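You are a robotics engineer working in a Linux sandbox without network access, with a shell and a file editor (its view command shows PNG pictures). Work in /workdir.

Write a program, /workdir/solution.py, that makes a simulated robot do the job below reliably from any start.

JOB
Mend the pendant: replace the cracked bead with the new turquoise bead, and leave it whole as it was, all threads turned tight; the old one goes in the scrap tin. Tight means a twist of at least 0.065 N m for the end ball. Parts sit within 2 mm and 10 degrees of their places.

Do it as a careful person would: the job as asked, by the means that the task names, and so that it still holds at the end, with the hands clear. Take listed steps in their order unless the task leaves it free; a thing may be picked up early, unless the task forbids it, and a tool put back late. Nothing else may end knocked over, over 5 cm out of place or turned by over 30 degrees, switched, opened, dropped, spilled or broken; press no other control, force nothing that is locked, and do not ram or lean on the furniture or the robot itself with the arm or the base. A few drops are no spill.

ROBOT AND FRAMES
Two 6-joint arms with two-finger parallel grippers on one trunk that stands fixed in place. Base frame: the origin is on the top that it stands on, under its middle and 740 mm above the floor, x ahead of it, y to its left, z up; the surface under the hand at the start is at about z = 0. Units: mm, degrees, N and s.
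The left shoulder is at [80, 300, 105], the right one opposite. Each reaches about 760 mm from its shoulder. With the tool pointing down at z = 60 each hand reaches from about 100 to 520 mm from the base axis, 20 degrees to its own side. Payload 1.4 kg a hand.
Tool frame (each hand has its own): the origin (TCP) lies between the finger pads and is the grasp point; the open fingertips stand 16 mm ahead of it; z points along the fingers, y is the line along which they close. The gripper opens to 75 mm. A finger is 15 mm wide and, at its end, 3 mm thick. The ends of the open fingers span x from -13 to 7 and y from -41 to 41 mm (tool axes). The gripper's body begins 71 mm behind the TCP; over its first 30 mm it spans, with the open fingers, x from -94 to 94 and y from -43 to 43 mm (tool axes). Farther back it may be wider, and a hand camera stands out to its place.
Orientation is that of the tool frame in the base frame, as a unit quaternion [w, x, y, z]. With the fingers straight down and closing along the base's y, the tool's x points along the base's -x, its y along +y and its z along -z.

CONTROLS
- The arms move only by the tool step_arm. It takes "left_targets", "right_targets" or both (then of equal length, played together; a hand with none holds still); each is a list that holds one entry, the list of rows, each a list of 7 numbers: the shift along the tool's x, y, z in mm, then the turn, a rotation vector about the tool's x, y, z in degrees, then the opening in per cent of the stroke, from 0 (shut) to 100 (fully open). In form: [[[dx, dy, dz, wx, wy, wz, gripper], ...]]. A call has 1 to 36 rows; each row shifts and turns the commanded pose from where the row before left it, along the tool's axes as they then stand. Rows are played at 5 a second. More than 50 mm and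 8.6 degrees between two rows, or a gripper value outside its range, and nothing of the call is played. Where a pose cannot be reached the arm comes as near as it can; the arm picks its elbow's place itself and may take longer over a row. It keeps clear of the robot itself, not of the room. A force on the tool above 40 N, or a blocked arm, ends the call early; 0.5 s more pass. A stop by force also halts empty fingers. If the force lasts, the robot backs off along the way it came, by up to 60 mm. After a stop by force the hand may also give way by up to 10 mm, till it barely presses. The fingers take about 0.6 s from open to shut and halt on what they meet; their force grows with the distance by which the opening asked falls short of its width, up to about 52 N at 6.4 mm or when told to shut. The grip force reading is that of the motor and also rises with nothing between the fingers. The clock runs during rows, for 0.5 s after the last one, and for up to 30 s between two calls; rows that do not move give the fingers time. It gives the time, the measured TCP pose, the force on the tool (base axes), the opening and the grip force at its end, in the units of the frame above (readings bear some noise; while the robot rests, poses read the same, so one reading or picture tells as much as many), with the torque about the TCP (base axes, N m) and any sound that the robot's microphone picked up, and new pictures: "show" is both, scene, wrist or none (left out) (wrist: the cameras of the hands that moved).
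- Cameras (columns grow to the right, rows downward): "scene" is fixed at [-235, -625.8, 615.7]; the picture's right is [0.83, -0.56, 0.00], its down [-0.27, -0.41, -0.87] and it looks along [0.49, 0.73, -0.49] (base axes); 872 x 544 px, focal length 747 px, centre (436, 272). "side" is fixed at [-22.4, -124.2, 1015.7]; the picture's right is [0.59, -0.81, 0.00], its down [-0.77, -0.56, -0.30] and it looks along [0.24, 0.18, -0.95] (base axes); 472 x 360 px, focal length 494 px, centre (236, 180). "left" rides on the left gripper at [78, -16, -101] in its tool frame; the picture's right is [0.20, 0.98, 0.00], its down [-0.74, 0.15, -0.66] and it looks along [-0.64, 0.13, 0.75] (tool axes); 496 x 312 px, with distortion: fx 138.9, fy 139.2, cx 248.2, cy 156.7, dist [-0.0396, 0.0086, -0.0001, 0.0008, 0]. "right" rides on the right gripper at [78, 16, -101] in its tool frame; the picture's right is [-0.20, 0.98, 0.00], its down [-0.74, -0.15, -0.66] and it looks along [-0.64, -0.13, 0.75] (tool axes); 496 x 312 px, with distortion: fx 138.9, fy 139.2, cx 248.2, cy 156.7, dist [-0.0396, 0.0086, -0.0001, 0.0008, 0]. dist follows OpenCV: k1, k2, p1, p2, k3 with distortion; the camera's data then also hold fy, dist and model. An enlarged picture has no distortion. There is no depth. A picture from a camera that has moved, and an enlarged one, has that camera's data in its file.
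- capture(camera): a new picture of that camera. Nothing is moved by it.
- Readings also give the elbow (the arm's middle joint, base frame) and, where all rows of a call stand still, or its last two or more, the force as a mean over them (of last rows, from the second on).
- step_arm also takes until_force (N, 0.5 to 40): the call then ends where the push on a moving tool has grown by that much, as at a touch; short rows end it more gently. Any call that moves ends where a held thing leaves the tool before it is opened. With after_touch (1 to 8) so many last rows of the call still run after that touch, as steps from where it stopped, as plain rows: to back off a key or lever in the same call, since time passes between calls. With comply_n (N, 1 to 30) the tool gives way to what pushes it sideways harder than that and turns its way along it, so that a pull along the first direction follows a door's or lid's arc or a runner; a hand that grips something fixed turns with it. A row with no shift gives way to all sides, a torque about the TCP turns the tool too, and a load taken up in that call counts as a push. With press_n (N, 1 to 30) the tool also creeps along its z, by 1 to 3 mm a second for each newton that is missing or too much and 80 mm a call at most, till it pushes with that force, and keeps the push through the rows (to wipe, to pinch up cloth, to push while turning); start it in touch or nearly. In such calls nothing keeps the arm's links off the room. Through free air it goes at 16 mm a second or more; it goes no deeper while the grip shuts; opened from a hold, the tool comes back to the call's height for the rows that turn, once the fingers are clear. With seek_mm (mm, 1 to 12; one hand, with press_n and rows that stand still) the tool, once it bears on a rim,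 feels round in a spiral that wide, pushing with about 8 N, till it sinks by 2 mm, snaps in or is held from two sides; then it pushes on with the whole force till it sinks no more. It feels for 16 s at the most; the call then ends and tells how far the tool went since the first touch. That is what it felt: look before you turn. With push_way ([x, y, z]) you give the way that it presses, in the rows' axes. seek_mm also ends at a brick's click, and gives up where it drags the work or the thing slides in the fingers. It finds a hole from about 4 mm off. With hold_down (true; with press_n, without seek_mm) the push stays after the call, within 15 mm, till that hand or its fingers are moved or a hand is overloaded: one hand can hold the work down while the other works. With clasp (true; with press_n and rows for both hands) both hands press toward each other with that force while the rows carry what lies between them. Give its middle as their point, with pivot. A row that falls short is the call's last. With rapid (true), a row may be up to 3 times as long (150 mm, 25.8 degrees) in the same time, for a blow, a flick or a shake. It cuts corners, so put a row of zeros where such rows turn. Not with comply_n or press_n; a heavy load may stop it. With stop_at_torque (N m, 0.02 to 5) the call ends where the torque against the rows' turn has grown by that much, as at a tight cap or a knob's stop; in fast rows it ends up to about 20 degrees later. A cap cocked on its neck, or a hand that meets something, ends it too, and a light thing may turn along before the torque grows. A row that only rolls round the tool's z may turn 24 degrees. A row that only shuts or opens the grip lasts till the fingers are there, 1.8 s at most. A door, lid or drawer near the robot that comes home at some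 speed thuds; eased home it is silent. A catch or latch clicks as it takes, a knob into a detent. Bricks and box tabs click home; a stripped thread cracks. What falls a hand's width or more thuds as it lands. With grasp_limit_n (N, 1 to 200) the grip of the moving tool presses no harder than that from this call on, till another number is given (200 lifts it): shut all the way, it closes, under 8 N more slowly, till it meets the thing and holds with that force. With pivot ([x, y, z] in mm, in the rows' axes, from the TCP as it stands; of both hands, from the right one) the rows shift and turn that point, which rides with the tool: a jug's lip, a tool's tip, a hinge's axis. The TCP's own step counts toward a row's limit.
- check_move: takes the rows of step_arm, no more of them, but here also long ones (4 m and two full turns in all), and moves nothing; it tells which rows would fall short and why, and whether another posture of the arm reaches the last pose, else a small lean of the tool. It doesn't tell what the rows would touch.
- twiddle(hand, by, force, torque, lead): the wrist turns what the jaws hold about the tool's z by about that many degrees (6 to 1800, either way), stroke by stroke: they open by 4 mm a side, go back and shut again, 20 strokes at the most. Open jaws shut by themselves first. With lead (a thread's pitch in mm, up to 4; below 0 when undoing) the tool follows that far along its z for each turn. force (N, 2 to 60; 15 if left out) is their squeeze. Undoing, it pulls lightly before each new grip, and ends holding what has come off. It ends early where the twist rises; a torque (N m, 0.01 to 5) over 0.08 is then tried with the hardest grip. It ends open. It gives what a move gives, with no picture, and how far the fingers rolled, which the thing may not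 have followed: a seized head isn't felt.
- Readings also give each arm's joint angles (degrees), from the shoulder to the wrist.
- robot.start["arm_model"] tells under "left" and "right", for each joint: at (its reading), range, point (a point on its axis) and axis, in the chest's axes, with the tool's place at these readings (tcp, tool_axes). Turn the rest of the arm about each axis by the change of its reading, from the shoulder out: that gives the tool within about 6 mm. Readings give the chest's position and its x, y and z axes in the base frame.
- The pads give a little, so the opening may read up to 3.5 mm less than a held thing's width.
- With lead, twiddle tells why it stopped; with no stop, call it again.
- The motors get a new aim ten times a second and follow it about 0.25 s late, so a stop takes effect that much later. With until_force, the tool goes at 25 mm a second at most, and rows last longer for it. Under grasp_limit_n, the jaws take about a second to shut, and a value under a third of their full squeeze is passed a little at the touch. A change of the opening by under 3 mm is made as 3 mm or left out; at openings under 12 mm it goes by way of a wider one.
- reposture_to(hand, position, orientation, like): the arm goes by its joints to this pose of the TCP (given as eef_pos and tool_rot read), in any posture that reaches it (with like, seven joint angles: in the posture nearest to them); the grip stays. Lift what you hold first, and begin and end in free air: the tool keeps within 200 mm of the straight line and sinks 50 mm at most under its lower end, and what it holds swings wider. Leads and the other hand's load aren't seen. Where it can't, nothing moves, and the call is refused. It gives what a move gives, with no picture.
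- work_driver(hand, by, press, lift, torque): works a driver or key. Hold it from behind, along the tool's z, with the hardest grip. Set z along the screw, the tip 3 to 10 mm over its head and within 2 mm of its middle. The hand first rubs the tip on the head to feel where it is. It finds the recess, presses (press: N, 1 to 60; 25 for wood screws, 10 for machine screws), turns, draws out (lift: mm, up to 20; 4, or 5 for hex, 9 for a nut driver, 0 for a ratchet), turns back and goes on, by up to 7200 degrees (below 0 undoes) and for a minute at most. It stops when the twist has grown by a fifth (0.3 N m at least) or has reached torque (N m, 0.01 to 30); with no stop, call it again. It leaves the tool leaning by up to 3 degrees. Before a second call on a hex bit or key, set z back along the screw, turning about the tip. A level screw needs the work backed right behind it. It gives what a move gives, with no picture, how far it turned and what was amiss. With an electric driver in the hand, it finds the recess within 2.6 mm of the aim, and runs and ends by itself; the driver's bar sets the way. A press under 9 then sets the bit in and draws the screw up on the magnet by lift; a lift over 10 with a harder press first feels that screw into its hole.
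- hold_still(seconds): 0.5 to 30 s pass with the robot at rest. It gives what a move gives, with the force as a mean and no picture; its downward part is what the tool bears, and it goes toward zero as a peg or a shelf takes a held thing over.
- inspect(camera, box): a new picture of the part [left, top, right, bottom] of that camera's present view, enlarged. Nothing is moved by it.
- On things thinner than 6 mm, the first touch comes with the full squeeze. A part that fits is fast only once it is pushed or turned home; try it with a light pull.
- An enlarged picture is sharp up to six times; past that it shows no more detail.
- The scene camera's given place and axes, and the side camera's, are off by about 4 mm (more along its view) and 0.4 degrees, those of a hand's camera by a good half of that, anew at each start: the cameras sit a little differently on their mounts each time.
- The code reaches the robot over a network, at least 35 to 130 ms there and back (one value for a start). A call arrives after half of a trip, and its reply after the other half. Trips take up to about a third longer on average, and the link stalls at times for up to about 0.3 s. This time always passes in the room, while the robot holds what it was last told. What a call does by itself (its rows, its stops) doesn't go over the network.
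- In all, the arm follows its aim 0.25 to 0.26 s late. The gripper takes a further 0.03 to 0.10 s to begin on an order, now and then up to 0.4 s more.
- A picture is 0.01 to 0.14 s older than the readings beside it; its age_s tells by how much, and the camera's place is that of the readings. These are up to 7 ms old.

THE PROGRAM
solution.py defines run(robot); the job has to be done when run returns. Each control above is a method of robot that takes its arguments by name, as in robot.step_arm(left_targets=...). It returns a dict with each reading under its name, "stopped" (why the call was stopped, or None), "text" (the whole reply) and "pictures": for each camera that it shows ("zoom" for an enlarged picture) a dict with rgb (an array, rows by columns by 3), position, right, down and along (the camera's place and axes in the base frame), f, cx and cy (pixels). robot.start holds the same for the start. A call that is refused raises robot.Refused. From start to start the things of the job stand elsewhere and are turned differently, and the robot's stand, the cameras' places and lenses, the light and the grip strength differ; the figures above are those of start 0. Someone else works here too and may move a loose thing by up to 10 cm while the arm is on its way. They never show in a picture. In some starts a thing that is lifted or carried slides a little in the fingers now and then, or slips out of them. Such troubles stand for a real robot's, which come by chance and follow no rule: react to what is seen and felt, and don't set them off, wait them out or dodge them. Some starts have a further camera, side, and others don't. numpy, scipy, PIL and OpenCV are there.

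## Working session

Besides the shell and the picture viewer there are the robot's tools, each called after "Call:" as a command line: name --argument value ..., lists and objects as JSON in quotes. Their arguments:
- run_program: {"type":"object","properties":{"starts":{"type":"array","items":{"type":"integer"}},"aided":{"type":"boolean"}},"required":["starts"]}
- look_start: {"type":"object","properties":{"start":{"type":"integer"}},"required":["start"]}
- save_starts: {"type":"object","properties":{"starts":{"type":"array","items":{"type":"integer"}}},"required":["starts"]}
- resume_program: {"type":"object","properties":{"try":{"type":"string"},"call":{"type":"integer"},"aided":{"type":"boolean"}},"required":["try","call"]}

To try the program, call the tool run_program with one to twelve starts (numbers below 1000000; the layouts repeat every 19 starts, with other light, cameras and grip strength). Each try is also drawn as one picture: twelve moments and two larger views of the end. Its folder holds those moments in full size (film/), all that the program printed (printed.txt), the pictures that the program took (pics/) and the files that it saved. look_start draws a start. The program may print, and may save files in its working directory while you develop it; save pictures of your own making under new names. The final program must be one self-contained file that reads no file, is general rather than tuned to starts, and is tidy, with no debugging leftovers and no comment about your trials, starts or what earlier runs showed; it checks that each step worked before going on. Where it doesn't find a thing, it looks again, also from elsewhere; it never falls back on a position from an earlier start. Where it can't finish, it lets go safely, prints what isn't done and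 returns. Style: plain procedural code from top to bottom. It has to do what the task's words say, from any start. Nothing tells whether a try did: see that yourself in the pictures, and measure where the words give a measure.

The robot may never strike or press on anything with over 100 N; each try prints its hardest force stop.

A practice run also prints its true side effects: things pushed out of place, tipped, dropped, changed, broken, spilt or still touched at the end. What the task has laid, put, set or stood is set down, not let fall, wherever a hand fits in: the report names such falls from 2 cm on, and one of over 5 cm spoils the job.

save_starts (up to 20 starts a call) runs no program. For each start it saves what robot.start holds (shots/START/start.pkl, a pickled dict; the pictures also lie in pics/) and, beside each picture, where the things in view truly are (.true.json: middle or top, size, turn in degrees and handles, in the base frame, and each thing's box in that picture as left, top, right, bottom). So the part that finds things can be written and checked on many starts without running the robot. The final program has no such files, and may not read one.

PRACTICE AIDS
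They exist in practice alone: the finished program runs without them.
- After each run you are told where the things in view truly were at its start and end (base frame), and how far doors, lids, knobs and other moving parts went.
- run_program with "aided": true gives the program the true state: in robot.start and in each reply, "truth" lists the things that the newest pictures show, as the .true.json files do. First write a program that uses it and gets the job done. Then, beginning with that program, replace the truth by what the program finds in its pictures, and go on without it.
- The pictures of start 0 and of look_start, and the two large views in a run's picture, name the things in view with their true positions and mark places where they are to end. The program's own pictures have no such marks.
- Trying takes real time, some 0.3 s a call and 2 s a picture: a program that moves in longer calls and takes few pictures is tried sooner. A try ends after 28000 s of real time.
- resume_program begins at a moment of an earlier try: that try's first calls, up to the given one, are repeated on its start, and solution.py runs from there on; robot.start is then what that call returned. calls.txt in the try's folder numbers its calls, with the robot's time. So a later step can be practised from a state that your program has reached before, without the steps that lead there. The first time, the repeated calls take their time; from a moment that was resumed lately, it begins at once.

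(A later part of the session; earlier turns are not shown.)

Call:
run_program --starts '[0,1,3,6]' --aided true

```text
start 0: the program ran to its end; ended at 1163 s after 757 calls; force stops 0; side effects: none; picture: runs/024_start0/film.png
truly, at the start (base frame, mm): pendant clamp middle [116.0, 39.0, 63.0], turned -113.0 degrees; onyx bead middle [116.0, 39.0, 66.0], turned -113.0 degrees; spacer bead middle [116.0, 39.0, 79.0], turned -113.0 degrees; turquoise bead middle [262.0, 144.0, 16.0], turned 157.0 degrees; amber bead middle [116.0, 39.0, 112.0], turned -113.0 degrees; end ball middle [116.0, 39.0, 126.0], turned -113.0 degrees; cracked bead middle [116.0, 39.0, 94.0], turned -113.0 degrees; scrap tin top [285.0, -114.0, 4.0], turned -109.0 degrees; bead tray middle [255.0, 193.0, 7.0], turned -90.0 degrees; scrap tin middle [285.0, -114.0, 9.0], turned -109.0 degrees; leaflet middle [517.0, -8.0, 133.0], turned -95.0 degrees
truly, at the end (base frame, mm): pendant clamp middle [115.0, 37.0, 63.0], turned -119.0 degrees; onyx bead middle [115.0, 38.0, 65.0], turned -120.0 degrees; spacer bead middle [115.0, 38.0, 79.0], turned -121.0 degrees; turquoise bead middle [115.0, 38.0, 94.0], turned 95.0 degrees; amber bead middle [115.0, 38.0, 112.0], turned -122.0 degrees; end ball middle [115.0, 37.0, 126.0], turned -174.0 degrees; cracked bead middle [283.0, -114.0, 14.0], turned -6.0 degrees; scrap tin top [285.0, -115.0, 4.0], turned -109.0 degrees; scrap tin middle [285.0, -115.0, 9.0], turned -109.0 degrees; bead tray middle [255.0, 193.0, 7.0], turned -90.0 degrees; leaflet middle [517.0, -8.0, 133.0], turned -95.0 degrees
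pendant [115.62  60.12   0.  ] 0.59 True
stroke 7 [ 0.38 -0.84  1.45] True [-0.5   1.71  5.77]
hold end ball [ 0.53  0.17 11.54] expected [ 0.    0.   11.54] size [ 1.15  0.04 10.66] 12.2
down end ball [-1.31  4.44 -4.67]
hold amber bead [-0.29 -0.1  10.39] expected [ 0.28 -0.43 10.38] size [-1.95  0.25 12.67] 17.2
down amber bead [-0.43  3.44 -3.55]
hold cracked bead [-0.98 -0.18  8.94] expected [-0.72 -0.2   8.94] size [-2.46  0.13 10.93] 21.2
tin again [-4.75 -7.    0.  ] 0.66
down cracked bead [-1.8   1.22 -8.81]
Setback: the turquoise bead isn't where it was 475.7 37.2 [273.54 142.    58.28] turqu(244, 199, 16)y154t0
floor 1.92 6.0
hold turquoise bead [-0.45  0.25 11.13] expected [ 0.28  0.3  11.13] size [-0.34  0.22 10.97] 21.0
pin turquoise bead [0, 0, 0] e 0.7 [-0.37  0.23  1.68]
pin turquoise bead [1, 0, 0] e 0.2 [-0.27 -0.39  1.69]
pin turquoise bead [-1, 0, 0] e 0.5 [-2.32  0.61  6.24]
seat turquoise bead [ 0.28 -2.26 -2.56]
floor -6.35 -3.55
hold amber bead [ 2.21  0.17 10.67] expected [ 0.04 -0.19 10.68] size [ 2.5   0.11 10.26] 17.3
pin amber bead [0, 0, 0] e 0.9 [-2.2   0.38  7.84]
seat amber bead [ 0.11 -2.57 -2.48]
floor -5.69 -4.67
hold end ball [ 0.02  0.13 11.16] expected [-0.09  0.77 11.16] size [ 0.67 -0.01 10.25] 13.0
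pin end ball [0, 0, 0] e 0.3 [-0.05 -1.36  4.25]
screw 6 0.08 [-0.05 -0.72 -0.03] 12.2 30.5 penda(115, 38, 63)y-116t0 end b(115, 38, 126)y-149t0
screw 7 0.07 [0.29 0.1  0.58] 12.2 27.9 penda(115, 38, 63)y-118t0 end b(115, 38, 126)y-157t0
screw 8 0.08 [-0.   -0.04  0.39] 12.5 29.0 penda(115, 38, 63)y-118t0 end b(115, 38, 126)y-162t0
screw 9 0.09 [ 0.22 -0.21  0.09] 12.7 30.3 penda(115, 37, 63)y-119t0 end b(115, 37, 126)y-169t0
screw 10 0.09 [-0.34  0.39 -0.64] 12.7 33.6 penda(115, 37, 63)y-119t0 end b(115, 37, 126)y-173t0

start 1: the program ran to its end; ended at 999 s after 674 calls; force stops 0; side effects: none; picture: runs/024_start1/film.png
truly, at the start (base frame, mm): pendant clamp middle [261.0, 102.0, 63.0], turned -82.0 degrees; onyx bead middle [261.0, 102.0, 66.0], turned -82.0 degrees; spacer bead middle [261.0, 102.0, 79.0], turned -82.0 degrees; turquoise bead middle [216.0, 189.0, 16.0], turned 40.0 degrees; amber bead middle [261.0, 102.0, 112.0], turned -82.0 degrees; end ball middle [261.0, 102.0, 126.0], turned -82.0 degrees; cracked bead middle [261.0, 102.0, 94.0], turned -82.0 degrees; scrap tin top [207.0, -84.0, 4.0], turned -97.0 degrees; bead tray middle [220.0, 240.0, 7.0], turned -90.0 degrees; leaflet middle [425.0, 145.0, 133.0], turned -93.0 degrees; scrap tin middle [207.0, -84.0, 9.0], turned -97.0 degrees
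truly, at the end (base frame, mm): pendant clamp middle [261.0, 102.0, 63.0], turned -83.0 degrees; onyx bead middle [260.0, 102.0, 65.0], turned -83.0 degrees; spacer bead middle [260.0, 102.0, 79.0], turned -85.0 degrees; turquoise bead middle [260.0, 102.0, 94.0], turned 75.0 degrees; amber bead middle [260.0, 102.0, 112.0], turned -85.0 degrees; end ball middle [261.0, 102.0, 126.0], turned -133.0 degrees; cracked bead middle [214.0, -72.0, 14.0], turned -104.0 degrees; scrap tin top [207.0, -84.0, 4.0], turned -97.0 degrees; leaflet middle [425.0, 145.0, 133.0], turned -93.0 degrees; bead tray middle [220.0, 240.0, 7.0], turned -90.0 degrees; scrap tin middle [207.0, -84.0, 9.0], turned -97.0 degrees
pendant [256.88 100.75   0.  ] 0.49 True
stroke 7 [ 0.02 -0.37  0.22] True [-0.74  0.95  6.  ]
hold end ball [ 0.15  0.07 10.42] expected [-0.    0.   10.42] size [ 0.5  -0.    9.93] 12.2
down end ball [-3.11  3.18  0.35]
hold amber bead [ 0.79 -0.2  10.45] expected [ 0.51  0.43 10.45] size [-0.97  0.16 12.99] 17.2
down amber bead [-0.56  1.98  2.28]
hold cracked bead [ 1.05 -0.13  9.21] expected [ 0.68 -0.34  9.21] size [-0.25  0.14 11.06] 21.0
tin again [-1.75 14.    0.  ] 0.58
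down cracked bead [1.4  1.32 1.28]
floor 6.16 6.0
Setback: the turquoise bead isn't where it was 440.4 37.0 [214.08 192.13  27.62] turqu(216, 189, 16)y40t0
floor 6.78 6.0
hold turquoise bead [-0.31  0.74 10.02] expected [-0.31  0.74 10.02] size None 21.8
check turquoise bead [-0.48 -0.37  0.22] size [-1.3   0.47 10.95]
pin turquoise bead [0, 0, 0] e 0.7 [ 2.54 -0.44  6.25]
seat turquoise bead [-0.87 -0.46 -0.48]
floor -0.16 2.28
hold amber bead [0.72 0.24 9.98] expected [ 0.81 -0.62  9.97] size [ 2.92 -0.22  6.83] 17.2
pin amber bead [0, 0, 0] e 0.5 [-0.76 -0.04  7.59]
seat amber bead [ 1.03 -0.69 -2.97]
floor -1.01 0.35
hold end ball [-0.12  0.27 11.22] expected [-0.09  0.32 11.22] size [1.05 0.03 9.54] 12.2
pin end ball [0, 0, 0] e 0.8 [-0.63 -0.31  5.74]
screw 6 0.07 [-0.74 -0.42  0.58] 12.2 27.4 penda(261, 102, 63)y-82t0 end b(261, 102, 126)y-118t0
screw 7 0.09 [-0.89 -0.15  0.08] 12.2 30.0 penda(261, 102, 63)y-83t0 end b(261, 102, 126)y-128t0
screw 8 0.09 [-0.63  0.27 -0.66] 12.8 34.6 penda(261, 102, 63)y-83t0 end b(261, 102, 126)y-133t0

start 3: the program ran to its end; ended at 545 s after 342 calls; force stops 0; side effects: none; picture: runs/024_start3/film.png
truly, at the start (base frame, mm): pendant clamp middle [173.0, -44.0, 63.0], turned -88.0 degrees; onyx bead middle [173.0, -44.0, 66.0], turned -88.0 degrees; spacer bead middle [173.0, -44.0, 79.0], turned -88.0 degrees; turquoise bead middle [188.0, 163.0, 16.0], turned -21.0 degrees; amber bead middle [173.0, -44.0, 112.0], turned -88.0 degrees; end ball middle [173.0, -44.0, 126.0], turned -88.0 degrees; cracked bead middle [173.0, -44.0, 94.0], turned -88.0 degrees; scrap tin top [200.0, -163.0, 4.0], turned -97.0 degrees; scrap tin middle [200.0, -163.0, 9.0], turned -97.0 degrees; bead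 tray middle [216.0, 143.0, 7.0], turned -94.0 degrees; leaflet middle [411.0, 15.0, 133.0], turned -89.0 degrees
truly, at the end (base frame, mm): pendant clamp middle [173.0, -44.0, 63.0], turned -88.0 degrees; onyx bead middle [173.0, -44.0, 66.0], turned -88.0 degrees; spacer bead middle [173.0, -44.0, 79.0], turned -88.0 degrees; turquoise bead middle [188.0, 163.0, 16.0], turned -21.0 degrees; amber bead middle [162.0, 55.0, 8.0], turned -94.0 degrees; end ball middle [104.0, 24.0, 6.0], turned -165.0 degrees; cracked bead middle [196.0, -168.0, 14.0], turned -110.0 degrees; scrap tin top [200.0, -163.0, 4.0], turned -97.0 degrees; bead tray middle [216.0, 143.0, 7.0], turned -94.0 degrees; leaflet middle [411.0, 15.0, 133.0], turned -89.0 degrees; scrap tin middle [200.0, -163.0, 9.0], turned -97.0 degrees
pendant [184.25 -45.5    0.  ] 0.51 True
stroke 7 [1.18 0.07 1.55] True [-0.89 -0.97  6.64]
hold end ball [ 0.46  0.82 10.39] expected [-0.   -0.   10.41] size [-1.3   0.44 12.87] 12.2
check end ball [-0.54 -0.97  0.  ] size [-7.17 -1.78 20.34]
down end ball [-1.48 -2.73  3.31]
hold amber bead [-0.44 -0.04  8.9 ] expected [-0.48  0.1   8.9 ] size [-1.34 -0.25 10.15] 17.8
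down amber bead [-2.01 -1.81  0.33]
hold cracked bead [ 0.51 -0.18  9.77] expected [ 0.48 -0.16  9.77] size [-0.79 -0.48 11.61] 21.5
tin again [-6.25  2.    0.  ] 0.67
down cracked bead [-4.54 -4.77 -1.24]
floor 125.16 0.0
Setback: the turquoise bead isn't where it was 442.5 36.3 [194.37 157.27 150.4 ] turqu(188, 163, 16)y-21t0
floor 130.36 -0.0
Setback: the turquoise bead isn't where it was 475.4 36.3 [194.89 158.66 165.52] turqu(188, 163, 16)y-21t0
floor 127.58 0.0
Setback: the turquoise bead isn't where it was 508.2 36.3 [195.33 157.31 161.29] turqu(188, 163, 16)y-21t0
floor 127.16 0.0
Setback: the turquoise bead isn't where it was 545.0 36.3 [194.9  157.08 151.96] turqu(188, 163, 16)y-21t0
Not done: thread_on turquoise bead

start 6: the program ran to its end; ended at 588 s after 358 calls; force stops 0; side effects: none; picture: runs/024_start6/film.png
truly, at the start (base frame, mm): pendant clamp middle [129.0, -28.0, 63.0], turned -63.0 degrees; onyx bead middle [129.0, -28.0, 66.0], turned -63.0 degrees; spacer bead middle [129.0, -28.0, 79.0], turned -63.0 degrees; turquoise bead middle [319.0, 138.0, 10.0], turned -6.0 degrees; amber bead middle [129.0, -28.0, 112.0], turned -63.0 degrees; end ball middle [129.0, -28.0, 126.0], turned -63.0 degrees; cracked bead middle [129.0, -28.0, 94.0], turned -63.0 degrees; scrap tin top [223.0, -186.0, 4.0], turned -60.0 degrees; scrap tin middle [223.0, -186.0, 9.0], turned -60.0 degrees; bead tray middle [226.0, 129.0, 7.0], turned -99.0 degrees; leaflet middle [460.0, -73.0, 133.0], turned -91.0 degrees
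truly, at the end (base frame, mm): pendant clamp middle [129.0, -28.0, 63.0], turned -63.0 degrees; onyx bead middle [129.0, -28.0, 66.0], turned -63.0 degrees; spacer bead middle [129.0, -28.0, 79.0], turned -63.0 degrees; turquoise bead middle [319.0, 138.0, 10.0], turned -6.0 degrees; amber bead middle [230.0, -9.0, 8.0], turned -78.0 degrees; end ball middle [227.0, -70.0, 6.0], turned -147.0 degrees; cracked bead middle [222.0, -189.0, 14.0], turned -106.0 degrees; scrap tin top [223.0, -187.0, 4.0], turned -60.0 degrees; bead tray middle [226.0, 129.0, 7.0], turned -99.0 degrees; leaflet middle [460.0, -73.0, 133.0], turned -91.0 degrees; scrap tin middle [223.0, -187.0, 9.0], turned -60.0 degrees
pendant [121.62 -42.38   0.  ] 0.5 True
stroke 7 [0.5  0.65 1.13] True [-1.   -1.8   5.41]
hold end ball [ 1.07 -0.   10.29] expected [-0.    0.   10.29] size [ 0.29 -0.16 11.39] 12.2
down end ball [-2.03 -4.91 -1.95]
hold amber bead [-0.05 -0.04  9.6 ] expected [-0.65 -0.13  9.6 ] size [0.66 0.1  8.61] 17.6
down amber bead [-0.83 -3.22 -3.35]
hold cracked bead [-0.53 -0.04  9.9 ] expected [-0.41 -0.24  9.9 ] size [-0.63 -0.06 10.04] 21.3
tin again [1.25 3.12 0.  ] 0.68
down cracked bead [-5.03 -3.36 -1.1 ]
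floor -5.07 0.0
Setback: the turquoise bead isn't where it was 472.9 37.2 [300.82 145.91  18.29] turqu(319, 138, 10)y-6t180
floor -5.5 0.0
Setback: the turquoise bead isn't where it was 509.1 37.2 [297.83 145.51  16.29] turqu(319, 138, 10)y-6t180
floor -5.44 0.0
Setback: the turquoise bead isn't where it was 548.3 37.2 [299.27 144.69  16.69] turqu(319, 138, 10)y-6t180
floor -5.12 0.0
Setback: the turquoise bead isn't where it was 587.3 37.2 [299.33 148.25  19.37] turqu(319, 138, 10)y-6t180
Not done: thread_on turquoise bead
```

```bash
cd /workdir && wc -l src/*.py && cat build.sh && cat src/a_head.py src/b_arm.py
```

```text
   84 src/a_head.py
  207 src/b_arm.py
  145 src/c_find.py
  201 src/d_measure.py
   93 src/e_plan.py
  189 src/f_look.py
  244 src/g_act.py
   87 src/h_job.py
 1250 total
cat src/[a-z]_*.py $@ > solution.py; python -c "import solution"
"""Mend the bead pendant: swap the cracked bead for the new one and screw the end ball back on.

Lengths are in mm and angles in degrees.  The arm's readings are some degrees off, so the
program measures the joints' offsets with the hand camera and plans in true coordinates.
"""
from collections import namedtuple
from types import SimpleNamespace

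import cv2
import numpy as np
from scipy.ndimage import gaussian_filter1d
from scipy.optimize import least_squares
from scipy.spatial.transform import Rotation

UP = np.array([0.0, 0.0, 1.0])
JOINTS = [0, 1, 3, 4, 5, 6]

# A part is a sphere with flats `half` from its centre; on the pin its centre is at height `seat`.
Part = namedtuple("Part", "name colour radius half seat")
ONYX = Part("onyx bead", "dark", 8.7, 7.5, 65.6)
SPACER = Part("spacer bead", "silver", 7.0, 6.0, 79.0)
CRACKED = Part("cracked bead", "green", 11.4, 9.5, 94.5)
NEW = Part("turquoise bead", "green", 11.4, 9.5, 94.5)
AMBER = Part("amber bead", "amber", 9.35, 8.0, 112.0)
BALL = Part("end ball", "silver", 6.9, 5.7, 125.7)
PIN_TOP = 125.0
TRAY_FLOOR = 6.0
TIN_FLOOR = 4.0


class Setback(Exception):
    """A step didn't go as planned; the robot looks again and repeats it."""


# ---------------------------------------------------------------- geometry

def unit(v):
    return v / np.linalg.norm(v, axis=-1, keepdims=True)


def length(v):
    return np.linalg.norm(v, axis=-1)


def rotation(vector):
    return Rotation.from_rotvec(np.radians(vector)).as_matrix()


def rotation_vector(matrix):
    return np.degrees(Rotation.from_matrix(matrix).as_rotvec())


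def turned(matrix, vector):
    return np.einsum("...ij,...j->...i", matrix, vector)


def grid(*ranges):
    return np.stack(np.meshgrid(*ranges, indexing="ij"), axis=-1).reshape(-1, len(ranges)).astype(float)


def ring(radius, height=0.0, count=12):
    angles = np.arange(count) * 2 * np.pi / count
    return np.stack([radius * np.cos(angles), radius * np.sin(angles), np.full(count, height)], axis=1)


def frame(half_x, half_y, height, count=5):
    """Points along a level rectangle."""
    steps = np.linspace(-1, 1, count)
    return np.vstack([grid(steps * half_x, [-half_y, half_y], [height]),
                      grid([-half_x, half_x], steps[1:-1] * half_y, [height])])


def placed(points, places):
    """A thing's own points in the base frame, for places given as x, y and turn."""
    x, y, turn = np.moveaxis(places, -1, 0)[..., None]
    cos, sin = np.cos(np.radians(turn)), np.sin(np.radians(turn))
    return np.stack([x + cos * points[:, 0] - sin * points[:, 1], y + sin * points[:, 0] + cos * points[:, 1],
                     0 * x + points[:, 2]], axis=-1)


def above(place, height):
    return np.array([place[0], place[1], height])


# ---------------------------------------------------------------- the arm

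BACKLASH = np.array([0.12, 0.03, 0.0, 0.0, 0.03, 0.12])


def make_arm(robot, side):
    model = robot.start["arm_model"][side]
    chest = UP * robot.start["chest position"][2]
    sign = 1 if side == "right" else -1
    along = unit(np.array([-0.6432, -sign * 0.1330, 0.7541]))
    down = unit(np.cross(along, [-sign * 0.2026, 0.9793, 0.0]))
    arm = SimpleNamespace(
        robot=robot, side=side, at=np.array(model["at"])[JOINTS], limits=np.array(model["range"])[JOINTS],
        axes=unit(np.array(model["axis"])[JOINTS]), points=np.array(model["point"])[JOINTS] + chest,
        tcp=model["tcp"] + chest, tool=Rotation.from_matrix(np.array(model["tool_axes"]).T).as_matrix(),
        lens=np.array([78.2, sign * 16.1, -100.2]), lens_axes=np.stack([np.cross(down, along), down, along], 1),
        offset=np.zeros(6), mount=np.zeros(6), backlash=BACKLASH, friction=np.full(6, 0.25), slack=np.zeros(6),
        motors=None, lag=np.zeros(6), opening=100.0, gains=None, sightings=[], tips=[], held=None, hold=None, lean=0.0)
    take_readings(arm, robot.start)
    return arm


def forward(arm, joints):
    """Tool position, tool axes and Jacobian at these joint angles (one set or many)."""
    steps = rotation(((joints - arm.at)[..., None] * arm.axes).reshape(-1, 3)).reshape(*joints.shape, 3, 3)
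    turn, shift, axes, points = np.eye(3) + 0 * steps[..., 0, :, :], 0.0, [], []
    for k in range(6):
        axes.append(turn @ arm.axes[k])
        points.append(turn @ arm.points[k] + shift)
        turn = turn @ steps[..., k, :, :]
        shift = points[-1] - turn @ arm.points[k]
    position = turn @ arm.tcp + shift
    jacobian = np.concatenate([np.radians(np.cross(axes, position - np.array(points))), axes], axis=-1)
    return position, turn @ arm.tool, np.moveaxis(jacobian, 0, -1)


def inverse(arm, position, axes, joints):
    """True joint angles for a pose, and by how many degrees the joints' limits make the tool miss it."""
    low, high = arm.limits.T + arm.offset + [[1.5], [-1.5]]
    weight = np.array([1.0, 1.0, 1.0, 0.3, 0.3, 0.3])
    joints = np.clip(joints, low, high)
    for _ in range(40):
        now, now_axes, jacobian = forward(arm, joints)
        error = np.r_[position - now, rotation_vector(axes @ now_axes.T)]
        free = np.ones(6)
        for _ in range(2):
            system = jacobian * weight[:, None] * free
            step = np.linalg.solve(system.T @ system + 1e-3 * np.eye(6), system.T @ (error * weight))
            free[((joints <= low) & (step < 0)) | ((joints >= high) & (step > 0))] = 0
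        if np.abs(step).max() < 0.002:
            break
        joints = np.clip(joints + step * min(1.0, 15 / np.abs(step).max()), low, high)
    return joints, length(error)


def take_readings(arm, reply, passed=()):
    """Keep the reply's readings.

    The rounded motor angles are sharpened by the tool's pose.  Each joint lags its motor by its
    backlash, to a side that follows from the angles passed on the way.
    """
    joints = np.array(reply[arm.side + "_joint angles"])[JOINTS]
    position, axes, jacobian = forward(arm, joints)
    turn = rotation_vector(Rotation.from_quat(np.roll(reply[arm.side + "_tool_rot"], -1)).as_matrix() @ axes.T)
    system = np.vstack([jacobian[:3] / 0.12, jacobian[3:] / 0.06, np.eye(6) / 0.04])
    misfit = np.r_[(reply[arm.side + "_eef_pos"] - position) / 0.12, turn / 0.06, np.zeros(6)]
    motors = joints + np.linalg.lstsq(system, misfit, rcond=None)[0]
    if arm.motors is not None:
        way = [arm.motors] + [np.where(np.abs(angles - motors) < 0.5, motors, angles) for angles in passed] + [motors]
        for step in np.diff(way, axis=0):
            arm.lag = np.clip(arm.lag + step / np.maximum(arm.backlash, 0.08), -1, 1)
    arm.motors, arm.joints = motors, motors - arm.backlash * arm.lag
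    arm.gap = reply[arm.side + "_finger_gap"]
    arm.reply = reply


def tool_pose(arm):
    return forward(arm, arm.joints + arm.offset)[:2]


def bearing(arm, point):
    """The direction from the arm's foot to a point."""
    return np.degrees(np.arctan2(point[1] - arm.points[0][1], point[0] - arm.points[0][0]))


def hand_axes(arm, point, roll=0.0, lean=0.0):
    """Tool axes over a point: fingers down and leaning away from the arm's foot, then turned clockwise."""
    return rotation(UP * (bearing(arm, point) - roll)) @ rotation([0, -lean, 0]) @ np.diag([-1.0, 1.0, -1.0])


def play_aims(arm, aims, passed=(), **options):
    """Step the command from the first of these motor angles through the others."""
    positions, axes, _ = forward(arm, np.array(aims))
    backs = axes[:-1].swapaxes(1, 2)
    rows = np.c_[turned(backs, np.diff(positions, axis=0)), rotation_vector(backs @ axes[1:]),
                 np.full(len(backs), arm.opening)]
    reply = arm.robot.step_arm(**{arm.side + "_targets": [rows.tolist()]}, **options)
    take_readings(arm, reply, () if reply["stopped"] else passed)
    arm.slack = (arm.motors if reply["stopped"] else aims[-1]) - arm.joints
    if reply["stopped"]:
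        raise Setback(reply["stopped"])
    if arm.held and arm.gap < 2 * arm.held.radius - 5:
        raise Setback("the %s has left the fingers" % arm.held.name)


def in_rows(arm, path):
    """Split the steps of a path that are too long for one row."""
    path = np.array([arm.joints + arm.offset, *path])
    positions, axes, _ = forward(arm, path)
    counts = 1 + np.maximum(length(np.diff(positions, axis=0)) // 35,
                            length(rotation_vector(axes[1:] @ axes[:-1].swapaxes(1, 2))) // 7.3).astype(int)
    return np.vstack([np.linspace(*ends, count + 1)[1:] for *ends, count in zip(path, path[1:], counts)])


def follow(arm, path, lead=1.0):
    """Run through true joint angles, leading each joint by its friction and backlash.

    In free air no joint stays farther than that from its command, which keeps the reckoning from drifting.
    """
    play, path = arm.friction + arm.backlash, in_rows(arm, path)
    joints, slack = arm.joints, np.clip(arm.slack, -play, play)
    for first in range(0, len(path), 36):
        targets, aims = path[first:first + 36] - arm.offset, [joints + slack]
        for target in targets:
            step = target - joints
            led = np.clip(slack + lead * step * np.clip(np.abs(step) * 60, 0, 10), -play, play)
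            joints, slack = target, np.where(step * (led - slack) > 0, led, slack)
            aims.append(joints + slack)
        play_aims(arm, aims, targets)


def relax(arm):
    """Take back any push beyond what the joints' friction holds."""
    held = np.clip(arm.joints + arm.slack, arm.motors - arm.friction / 2, arm.motors + arm.friction / 2)
    play_aims(arm, [arm.joints + arm.slack, held])


def eased(count):
    """Shares of a way for so many rows, starting and ending gently."""
    time = np.arange(1, count + 1) / count
    return time - 0.6 * np.sin(2 * np.pi * time) / (2 * np.pi)


def joint_path(arm, poses):
    joints, path = arm.joints + arm.offset, []
    for position, axes in poses:
        joints, _ = inverse(arm, position, axes, joints)
        path.append(joints)
    return path


def line_to(arm, position, axes, pace):
    """Move in a straight line, by about `pace` mm a row."""
    start, start_axes = tool_pose(arm)
    turn = rotation_vector(axes @ start_axes.T)
    count = int(max(length(position - start) / pace, length(turn) / 4)) + 2
    poses = [(start + share * (position - start), rotation(turn * share) @ start_axes) for share in eased(count)]
    follow(arm, joint_path(arm, poses))


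def settle_at(arm, position, axes, within=0.6):
    """Correct what friction has left.  The joints stick and slip, so it may take many tries."""
    for tries in range(30):
        miss = tool_pose(arm)[0] - position
        if length(miss * [1, 1, 0.6]) < within * (1 + tries / 20):
            break
        follow(arm, joint_path(arm, [(position, axes)]), lead=0.1 * (length(miss) > 1.0))
    relax(arm)
    return length(tool_pose(arm)[0] - position)


def feel(arm, rise, firmness=2.5):
    """Go up or down by the shoulder alone, so that no other joint's friction leads the tool astray.

    Gives True once the way is made, False where the tool is held back; it then still pushes.
    """
    start, _, jacobian = forward(arm, arm.joints + arm.offset)
    per_mm, least_lag = np.eye(6)[1] * np.sign(rise) / jacobian[2, 1], 0.0
    follow(arm, [arm.joints + arm.offset + share * 1.5 * per_mm for share in eased(2)])
    for sent in np.arange(1.5, abs(rise) + 20, 1.5):
        gone = (tool_pose(arm)[0][2] - start[2]) * np.sign(rise)
        least_lag = min(least_lag, sent - gone)
        FEEL(arm, sent, gone)
        if gone > abs(rise):
            return True
        if sent - gone - least_lag > firmness + 0.6 / length(per_mm):
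            break
        play_aims(arm, [arm.joints + arm.slack + share * 1.5 * per_mm for share in (0, 0.5, 1)])
    return False


def measure_friction(arm):
    """Rock every joint in free air: what it loses at a reversal is twice its friction."""
    rock, lost = np.array([2.0, -2.0, 2.0, -2.0, 3.0, 4.0]), []
    for sign in (1, -1, 1, -1, 1, -1):
        before = arm.motors
        play_aims(arm, [before + sign * rock * share for share in [0, *eased(5)]])
        lost.append(np.abs(rock) - np.abs(arm.motors - before))
    arm.friction = np.clip(0.42 * np.mean(lost[1:], axis=0), 0.05, 1.2)
    arm.slack = -np.sign(rock) * (arm.friction + arm.backlash)


def set_fingers(arm, gap, **options):
    arm.opening = float(np.clip(gap / 0.75, 0, 100))
    play_aims(arm, [arm.joints + arm.slack] * 3, **options)
```

```bash
cd /workdir && cat src/c_find.py src/d_measure.py
```

```text
# ---------------------------------------------------------------- finding things by their colours

def fixed_picture(data):
    return SimpleNamespace(
        rgb=data["rgb"], f=data["f"], centre=np.array([data["cx"], data["cy"]]), position=np.array(data["position"]),
        axes=np.array([data["right"], data["down"], data["along"]]).T, gains=None, layers={}, blocks=[])


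def project(picture, points):
    local = (points - picture.position) @ picture.axes
    return picture.centre + picture.f * local[..., :2] / np.maximum(local[..., 2:], 1e-3)


def rays(picture, pixels):
    return unit(np.insert((pixels - picture.centre) / picture.f, 2, 1.0, axis=-1)) @ picture.axes.T


def in_picture(picture, pixels, margin=0.0):
    return ((pixels >= margin) & (pixels < np.array(picture.rgb.shape[1::-1]) - margin)).all(axis=-1)


def pick(image, pixels):
    pixels = np.clip(pixels, 0, np.array(image.shape[1::-1]) - 1).astype(int)
    return image[pixels[..., 1], pixels[..., 0]]


def wood_gains(picture):
    """Colour gains that give the table top a standard brown, whatever the light and the camera."""
    pixels = project(picture, grid(np.arange(60, 500, 4), np.arange(-300, 300, 4), [0]))
    colours = pick(picture.rgb, pixels[in_picture(picture, pixels)]) + 1.0
    warmth = np.log(colours[:, 0] / colours[:, 2])
    colours, warmth = colours[colours[:, 1] > 45], warmth[colours[:, 1] > 45]
    low, high = np.percentile(warmth, [50, 88])
    return np.array([140.0, 114.0, 96.0]) / np.median(colours[(warmth >= low) & (warmth <= high)], axis=0)


def ramp(values, start, end):
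    return np.clip((values - start) / (end - start), 0, 1)


def colour_layers(picture):
    """For each colour name, how much each pixel has it, from 0 to 1."""
    if not picture.layers:
        gains = wood_gains(picture) if picture.gains is None else picture.gains
        red, green, blue = cv2.split(np.log(cv2.GaussianBlur(picture.rgb * gains, (0, 0), 0.7) + 6))
        light = np.exp(np.maximum(red, green))
        redness, blueness = red - green, blue - green
        lit = ramp(light, 35, 55)
        picture.layers = {
            "dark": ramp(light, 95, 60),
            "amber": ramp(blueness, -0.5, -0.75) * ramp(redness, 0.15, 0.3),
            "green": ramp(redness, -0.15, -0.35) * ramp(blueness, 0.2, 0.1) * lit,
            "red": ramp(redness, 0.45, 0.65) * ramp(blueness, -0.6, -0.4),
            "slate": ramp(redness - blueness, 0.05, -0.08) * ramp(blueness, -0.02, 0.04) * lit,
            "pale": ramp(redness, 0.16, 0.09) * ramp(redness, -0.15, -0.05) * ramp(light, 90, 120),
            "tan": ramp(redness + blueness, 0.005, -0.06) * ramp(redness, -0.15, -0.05) * ramp(light, 80, 110),
            "silver": ramp(redness - blueness, 0.3, 0.2) * ramp(redness, -0.2, -0.1),
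            "wood": (ramp(redness, 0.09, 0.15) * ramp(redness, 0.45, 0.35) * ramp(blueness, -0.42, -0.32) * lit),
        }
    return picture.layers


def on_leaflet(across, up):
    """Points of the leaflet's leaning face, measured from the middle of its lower edge."""
    points = grid(across, up)
    return np.stack([points[:, 0], 0.485 * points[:, 1], 0.875 * points[:, 1]], axis=1)


# A pattern lists a thing's colours: the colour, its weight, and the points of the thing that have it.
LEAFLET = [("dark", 0.5, on_leaflet([115, 185], [40, 65, 90])),
           ("dark", 0.5, np.vstack([on_leaflet([-172, -128], [163]), on_leaflet([20, 75], [36]),
                                    on_leaflet([-13], [265]), on_leaflet([-50], [215])])),
           ("pale", 1.0, np.vstack([on_leaflet([-195, -105, -80, -20, 10, 90], [70, 100, 200, 230]),
                                    on_leaflet([60, 120, 180], [295]), on_leaflet([120, 190], [215, 14])])),
           ("amber", 0.5, np.vstack([on_leaflet([-117], [131]), on_leaflet([-153], [80])])),
           ("green", 0.3, np.vstack([on_leaflet([-153], [28]), on_leaflet([184], [265]), on_leaflet([48], [98])])),
           ("wood", 0.6, grid(np.linspace(-200, 200, 9), [-14], [0]))]
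TRAY = [("tan", 1.0, np.vstack([frame(66, 56, 11, 7), frame(55, 45, TRAY_FLOOR), frame(30, 25, TRAY_FLOOR, 3)])),
        ("tan", -1.0, np.vstack([frame(75, 65, 7, 7), frame(88, 78, 0)]))]
TIN = [("red", 1.0, np.vstack([ring(20, 8), ring(36, 8), ring(43, 12, 24)])),
       ("red", -1.0, np.vstack([ring(53, 12, 24), ring(62, 8, 24)]))]


def pendant_pattern(stack):
    beads = [(part.colour, 1.0, ring(0.8 * part.radius, part.seat, 8)) for part in stack if part.colour != "silver"]
    base = [("slate", 1.0, np.vstack([ring(28, 14), ring(35, 14)])), ("slate", -1.0, ring(62, 8))]
    return [(colour, weight / (len(beads) + 1), points) for colour, weight, points in beads + base]


def part_pattern(part):
    height = part.half + TRAY_FLOOR / 2
    return [(part.colour, 1.0, np.vstack([ring(share * part.radius, height, 8) for share in (0.4, 0.8)])),
            (part.colour, -1.0, ring(1.9 * part.radius, height))]


def hidden(job, picture, points):
    """Which points lie behind the leaflet or a held part, seen from this camera."""
    out = np.zeros(points.shape[:-1], bool)
    for centre, radius in picture.blocks:
        out |= length(np.cross(unit(points - picture.position), centre - picture.position)) < radius + 2
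    if job.leaflet is not None:
        axes = rotation([0, 0, job.leaflet[2]]) @ rotation([-29.0, 0, 0])
        eye, local = (picture.position - above(job.leaflet, 0)) @ axes, (points - above(job.leaflet, 0)) @ axes
        share = eye[1] / (eye[1] - local[..., 1] + 1e-6)
        across, _, up = np.moveaxis(eye + share[..., None] * (local - eye), -1, 0)
        out |= (share > 0) & (share < 1.01) & (np.abs(across) < 225) & (up > -5) & (up < 320)
    return out


def pattern_score(job, pictures, pattern, places):
    """How well the pictures show the pattern at each place: about 1 at best."""
    score = np.zeros(len(places))
    for colour, weight, points in pattern:
        points, total, seen = placed(points, places), 0.0, 0.0
        for picture in pictures:
            pixels = project(picture, points)
            shown = in_picture(picture, pixels) * 1.0
            if pattern is not LEAFLET:
                shown *= ~hidden(job, picture, points)
            if colour not in ("dark", "silver"):
                shown *= 1 - pick(colour_layers(picture)["dark"], pixels) * (1 - pick(colour_layers(picture)[colour], pixels))
            total = total + (pick(colour_layers(picture)[colour], pixels) * shown).sum(axis=1)
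            seen = seen + shown.sum(axis=1)
        doubt = 0.12 * points.shape[1]
        score += weight * (total + doubt * (weight < 0) * 0.5) / (seen + doubt)
    return score


def search(job, pictures, pattern, around, reach, step, turns=(0.0,), allowed=None):
    """The place (x, y, turn) within reach that shows the pattern best, and its score."""
    span = np.arange(-reach, reach + 1, step)
    places = grid(around[0] + span, around[1] + span, turns)
    places = places[length(places[:, :2] - around[:2]) <= reach]
    if allowed:
        places = places[allowed(places)]
    spacing = np.array([step, step, turns[1] - turns[0] if len(turns) > 1 else 0.0])
    nudges = np.unique(grid(*[[-1, 0, 1]] * 3) * spacing, axis=0)
    for keep in (200, 40, 8, 1):
        scores = np.concatenate([pattern_score(job, pictures, pattern, some)
                                 for some in np.array_split(places, len(places) // 20000 + 1)])
        best, nudges = places[np.argsort(-scores)[:keep]], nudges / 2
        places = (best[:, None] + nudges).reshape(-1, 3)
    return best[0], scores.max()


# ---------------------------------------------------------------- measuring with the hand camera

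def lens_pose(arm, joints, offset, mount):
    position, axes, _ = forward(arm, joints + offset)
    return position + axes @ (arm.lens + mount[:3]), axes @ rotation(mount[3:]) @ arm.lens_axes


def place_picture(arm, picture):
    """Give a hand picture the camera's place as it is best known now."""
    picture.position, picture.axes = lens_pose(arm, picture.motors - arm.backlash * picture.lag, arm.offset, arm.mount)
    return picture


def held_centre(arm):
    position, axes = tool_pose(arm)
    return position + axes @ arm.hold


def hand_picture(arm, point=None, zoom=1.0, nominal=False):
    """The whole view, or an enlarged part round a point."""
    raw = arm.robot.start["pictures"][arm.side]
    size = np.array(raw["rgb"].shape[1::-1])
    box, corner = np.ceil(size / zoom), np.zeros(2)
    if point is not None:
        position, axes = lens_pose(arm, arm.joints, arm.offset, arm.mount * (not nominal))
        local = (point - position) @ axes
        slope = local[:2] / local[2]
        pixel = [raw["cx"], raw["cy"]] + raw["f"] * slope * (1 + raw["dist"][0] * (slope @ slope))
        corner = np.clip(np.round(pixel - box / 2), 0, size - box)
    reply = arm.robot.inspect(camera=arm.side, box=np.r_[corner, corner + box].astype(int).tolist())
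    picture = fixed_picture(reply["pictures"]["zoom"])
    picture.motors, picture.lag, picture.gains = arm.motors, arm.lag, arm.gains
    picture.blocks = [(held_centre(arm), arm.held.radius + 1.0)] if arm.held else []
    return place_picture(arm, picture)


def behind_fingers(arm, picture, points):
    position, axes = tool_pose(arm)
    way = picture.position + (points - picture.position)[:, None] * np.linspace(0.3, 1.03, 150)[:, None]
    x, y, z = np.moveaxis((way - position) @ axes, -1, 0)
    y = np.abs(y) - arm.gap / 2
    return ((z < 17.5) & (x < 8.5) & (y > -0.8) & (y < 4.5 + 0.3 * (16 - z))).any(axis=1)


def outlines(arm, picture, parts, centres, blocks):
    """The spheres' outline points that the camera sees freely, and for each the number of its part."""
    circle = ring(1.0, count=120)
    spheres = [(centre, part.radius) for centre, part in zip(centres, parts)] + list(blocks)
    points, numbers = [], []
    for number, (part, centre) in enumerate(zip(parts, centres)):
        sight = unit(centre - picture.position)
        across = unit(np.cross(sight, picture.axes[:, 1]))
        sine = part.radius / length(centre - picture.position)
        rim = centre + part.radius * (circle @ [across, np.cross(sight, across), sight] * np.sqrt(1 - sine ** 2)
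                                      - sight * sine)
        free = (np.abs(rim[:, 2] - centre[2]) < part.half - 0.7) & ~behind_fingers(arm, picture, rim)
        for other, radius in spheres:
            if length(other - picture.position) < length(centre - picture.position):
                free &= length(np.cross(unit(rim - picture.position), other - picture.position)) > radius + 0.6
        free &= in_picture(picture, project(picture, rim), 8)
        points.append(rim[free])
        numbers += [number] * free.sum()
    return np.vstack(points), np.array(numbers, int)


def nearest_edges(image, pixels, normals, reach):
    """The strongest colour edge along each normal, and its strength."""
    steps = np.arange(-reach, reach + 0.01, 0.25)
    profiles = 0
    for aside in (-1.5, 0, 1.5):
        where = pixels[:, None] + steps[:, None] * normals[:, None] + aside * normals[:, None, ::-1] * [1, -1] - 0.5
        profiles = profiles + cv2.remap(image, where.astype(np.float32), None, cv2.INTER_LINEAR,
                                        borderMode=cv2.BORDER_REPLICATE) / 3
    slopes = 4 * length(gaussian_filter1d(profiles, 2.5, axis=1, order=1, mode="nearest"))
    peak = np.argmax(slopes * np.exp(-0.8 * (steps / reach) ** 2), axis=1).clip(1, len(steps) - 2)
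    before, at, after = (slopes[np.arange(len(peak)), peak + k] for k in (-1, 0, 1))
    shift = steps[peak] + 0.25 * np.clip((before - after) / (2 * np.minimum(before - 2 * at + after, -1e-6)), -1, 1)
    return pixels + shift[:, None] * normals, at


def best_shift(picture, parts, centres, points, numbers, spread):
    """The shift, within the spread across and along the line of sight, that lays the outlines on edges."""
    image = cv2.GaussianBlur(picture.rgb.astype(np.float32), (0, 0), 1.5)
    slope = (cv2.Sobel(image, -1, 1, 0) + 1j * cv2.Sobel(image, -1, 0, 1)) / 8
    grain = (slope ** 2).sum(axis=2)
    grain /= np.abs(grain) + 4
    sight = unit(centres.mean(axis=0) - picture.position)
    across = unit(np.cross(sight, picture.axes[:, 1]))
    span = np.arange(-spread[0], spread[0] + 0.1, 0.35)
    shifts = grid(span, span, np.arange(-spread[1], spread[1] + 0.1, 4.0)) @ [across, np.cross(sight, across), sight]
    normals = unit(project(picture, points) - project(picture, centres[numbers])) @ [1, 1j]
    scores = (pick(grain, project(picture, points[::2] + shifts[:, None])) * np.conj(normals[::2]) ** 2).real.mean(1)
    inner = (0.75 * points + 0.25 * centres[numbers])
    for number in set(numbers):
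        tint = pick(colour_layers(picture)[parts[number].colour],
                    project(picture, inner[numbers == number][::4] + shifts[:, None]))
        scores += 0.4 * tint.mean(axis=1) * np.mean(numbers == number)
    return shifts[np.argmax(scores)]


def measure(arm, parts, middle, spread=(4.0, 4.0), blocks=(), picture=None):
    """Fit the outlines of one part, or of parts on the pin, whose mean centre is near `middle`.

    Gives that centre, the parts' axis and how much of the outlines lies on edges; None where they aren't there.
    """
    heights = np.array([part.seat for part in parts])
    heights, axis = (heights - heights.mean())[:, None], UP
    radii = np.array([part.radius for part in parts])
    picture = picture or hand_picture(arm, middle, 6.0)
    points, numbers = outlines(arm, picture, parts, middle + heights * axis, blocks)
    if len(points) < 25:
        return None
    middle = middle + best_shift(picture, parts, middle + heights * axis, points, numbers, spread)
    image = cv2.GaussianBlur(picture.rgb.astype(np.float32), (0, 0), 0.7)
    for reach in (1.5 if len(parts) > 2 else 0.8, 0.8, 0.6, 0.4, 0.4):
        points, numbers = outlines(arm, picture, parts, middle + heights * axis, blocks)
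        if len(points) < 25:
            return None
        pixels = project(picture, points)
        normals = unit(pixels - project(picture, middle + heights[numbers] * axis))
        edges, strength = nearest_edges(image, pixels, normals,
                                        max(2.0, reach * picture.f / length(middle - picture.position)))
        sights, trust = rays(picture, edges), np.minimum(strength / 6, 1)

        def gaps(x):
            centres = x[:3] + heights[numbers] * unit(np.r_[x[3:], 1.0])
            return length(np.cross(sights, centres - picture.position)) - radii[numbers]

        x = least_squares(lambda x: np.r_[gaps(x) * trust, x[3:] * (0.3 if len(parts) > 2 else 30)],
                          np.r_[middle, axis[:2] / axis[2]], loss="cauchy", f_scale=reach / 6).x
        middle, axis = x[:3], unit(np.r_[x[3:], 1.0])
    inner = project(picture, 0.7 * points + 0.3 * (middle + heights[numbers] * axis))
    tint = np.mean([pick(colour_layers(picture)[parts[number].colour], pixel) for number, pixel in zip(numbers, inner)])
    match = np.mean((np.abs(gaps(x)) < 0.9 * length(middle - picture.position) / picture.f) & (strength > 1.5))
    DEBUG(picture, parts, points, edges, match, tint)
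    if match < 0.45 or (tint < 0.3 and parts != [BALL]):
        return None
    return SimpleNamespace(middle=middle, axis=axis, match=match, picture=picture, count=len(points))


def find_fingertips(arm, pictures):
    """Where the camera sees the open fingers' tips.  They are dark in every picture; the background isn't."""
    picture = place_picture(arm, pictures[-1])
    light = np.max([cv2.GaussianBlur(each.rgb.mean(axis=2), (0, 0), 1) for each in pictures], axis=0)
    position, axes = tool_pose(arm)
    for side in (-1, 1):
        tip = np.array([5.5, side * 39.6, 16.0])
        left, top = np.maximum(project(picture, position + axes @ tip).astype(int) - 35, 0)
        patch = light[top:top + 80, left:left + 70]
        dark = patch < (np.percentile(patch, 8) + np.median(patch[:15])) / 2
        count, labels = cv2.connectedComponents(dark.astype(np.uint8))
        rows, columns = np.nonzero(labels == 1 + np.argmax(np.bincount(labels[-1], minlength=count + 1)[1:]))
        columns = columns[rows < rows.min(initial=80) + 5]
        if 30 < len(columns) < 90 and rows.min() > 0:
            pixel = np.array([left + columns.mean() + 0.5, top + rows.min()])
            arm.tips.append((tip, rays(picture, pixel) @ picture.axes))


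def calibrate(job, arm):
    """Fit the joints' offsets, the camera's mount and the pendant's place to the sightings of it."""
    motors, lags, seen, axes, heights, depth_error, axis_error = (
        np.array([getattr(each, name) for each in arm.sightings])
        for name in ("motors", "lag", "seen", "axis", "height", "depth_error", "axis_error"))

    def misfit(x):
        lenses, lens_axes = lens_pose(arm, motors - x[12:18] * lags, x[:6], x[6:12])
        miss = turned(lens_axes.swapaxes(1, 2), above(x[18:], 0) + heights[:, None] * UP - lenses) - seen
        depth = (miss * unit(seen)).sum(axis=1, keepdims=True)
        lens, turn = arm.lens + x[6:9], rotation(x[9:12]) @ arm.lens_axes
        return np.concatenate(
            [(miss - depth * unit(seen)).ravel() / 0.4, depth[:, 0] / depth_error,
             (np.degrees(turned(lens_axes, axes)[:, :2]) / axis_error[:, None]).ravel(),
             *[np.cross(turn @ sight, tip - lens) / 0.15 for tip, sight in arm.tips],
             x[:6] / 3.0, x[6:9] / 1.5, x[9:12] / 0.3, (x[12:18] - BACKLASH) / 0.06,
             (x[18:] - job.first_sight) / 12.0])

    x = least_squares(misfit, np.r_[arm.offset, arm.mount, arm.backlash, job.pendant], loss="soft_l1", f_scale=2).x
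    aim = arm.joints + arm.slack
    arm.offset, arm.mount, arm.backlash, job.pendant = x[:6], x[6:12], x[12:18], x[18:]
    arm.joints = arm.motors - arm.backlash * arm.lag
    arm.slack = aim - arm.joints


def note_sighting(job, arm, parts, fit):
    """Calibrate anew with one more view of the beads on the pin."""
    picture = fit.picture
    seen = (fit.middle - picture.position) @ picture.axes
    size = sum(part.radius for part in parts if part.colour != "silver") + 4.0
    arm.sightings.append(SimpleNamespace(
        motors=picture.motors, lag=picture.lag, seen=seen, axis=fit.axis @ picture.axes,
        height=np.mean([part.seat for part in parts]), depth_error=0.8 + (length(seen) / 150) ** 2 * 200 / size ** 2,
        axis_error={3: 2.0, 4: 1.0, 5: 0.7}.get(len(parts), 1e3)))
    calibrate(job, arm)


def at_height(fit, height):
    """Where the line of sight to a fitted centre passes a known height."""
    sight = fit.middle - fit.picture.position
    return fit.picture.position + sight * (height - fit.picture.position[2]) / sight[2]
```

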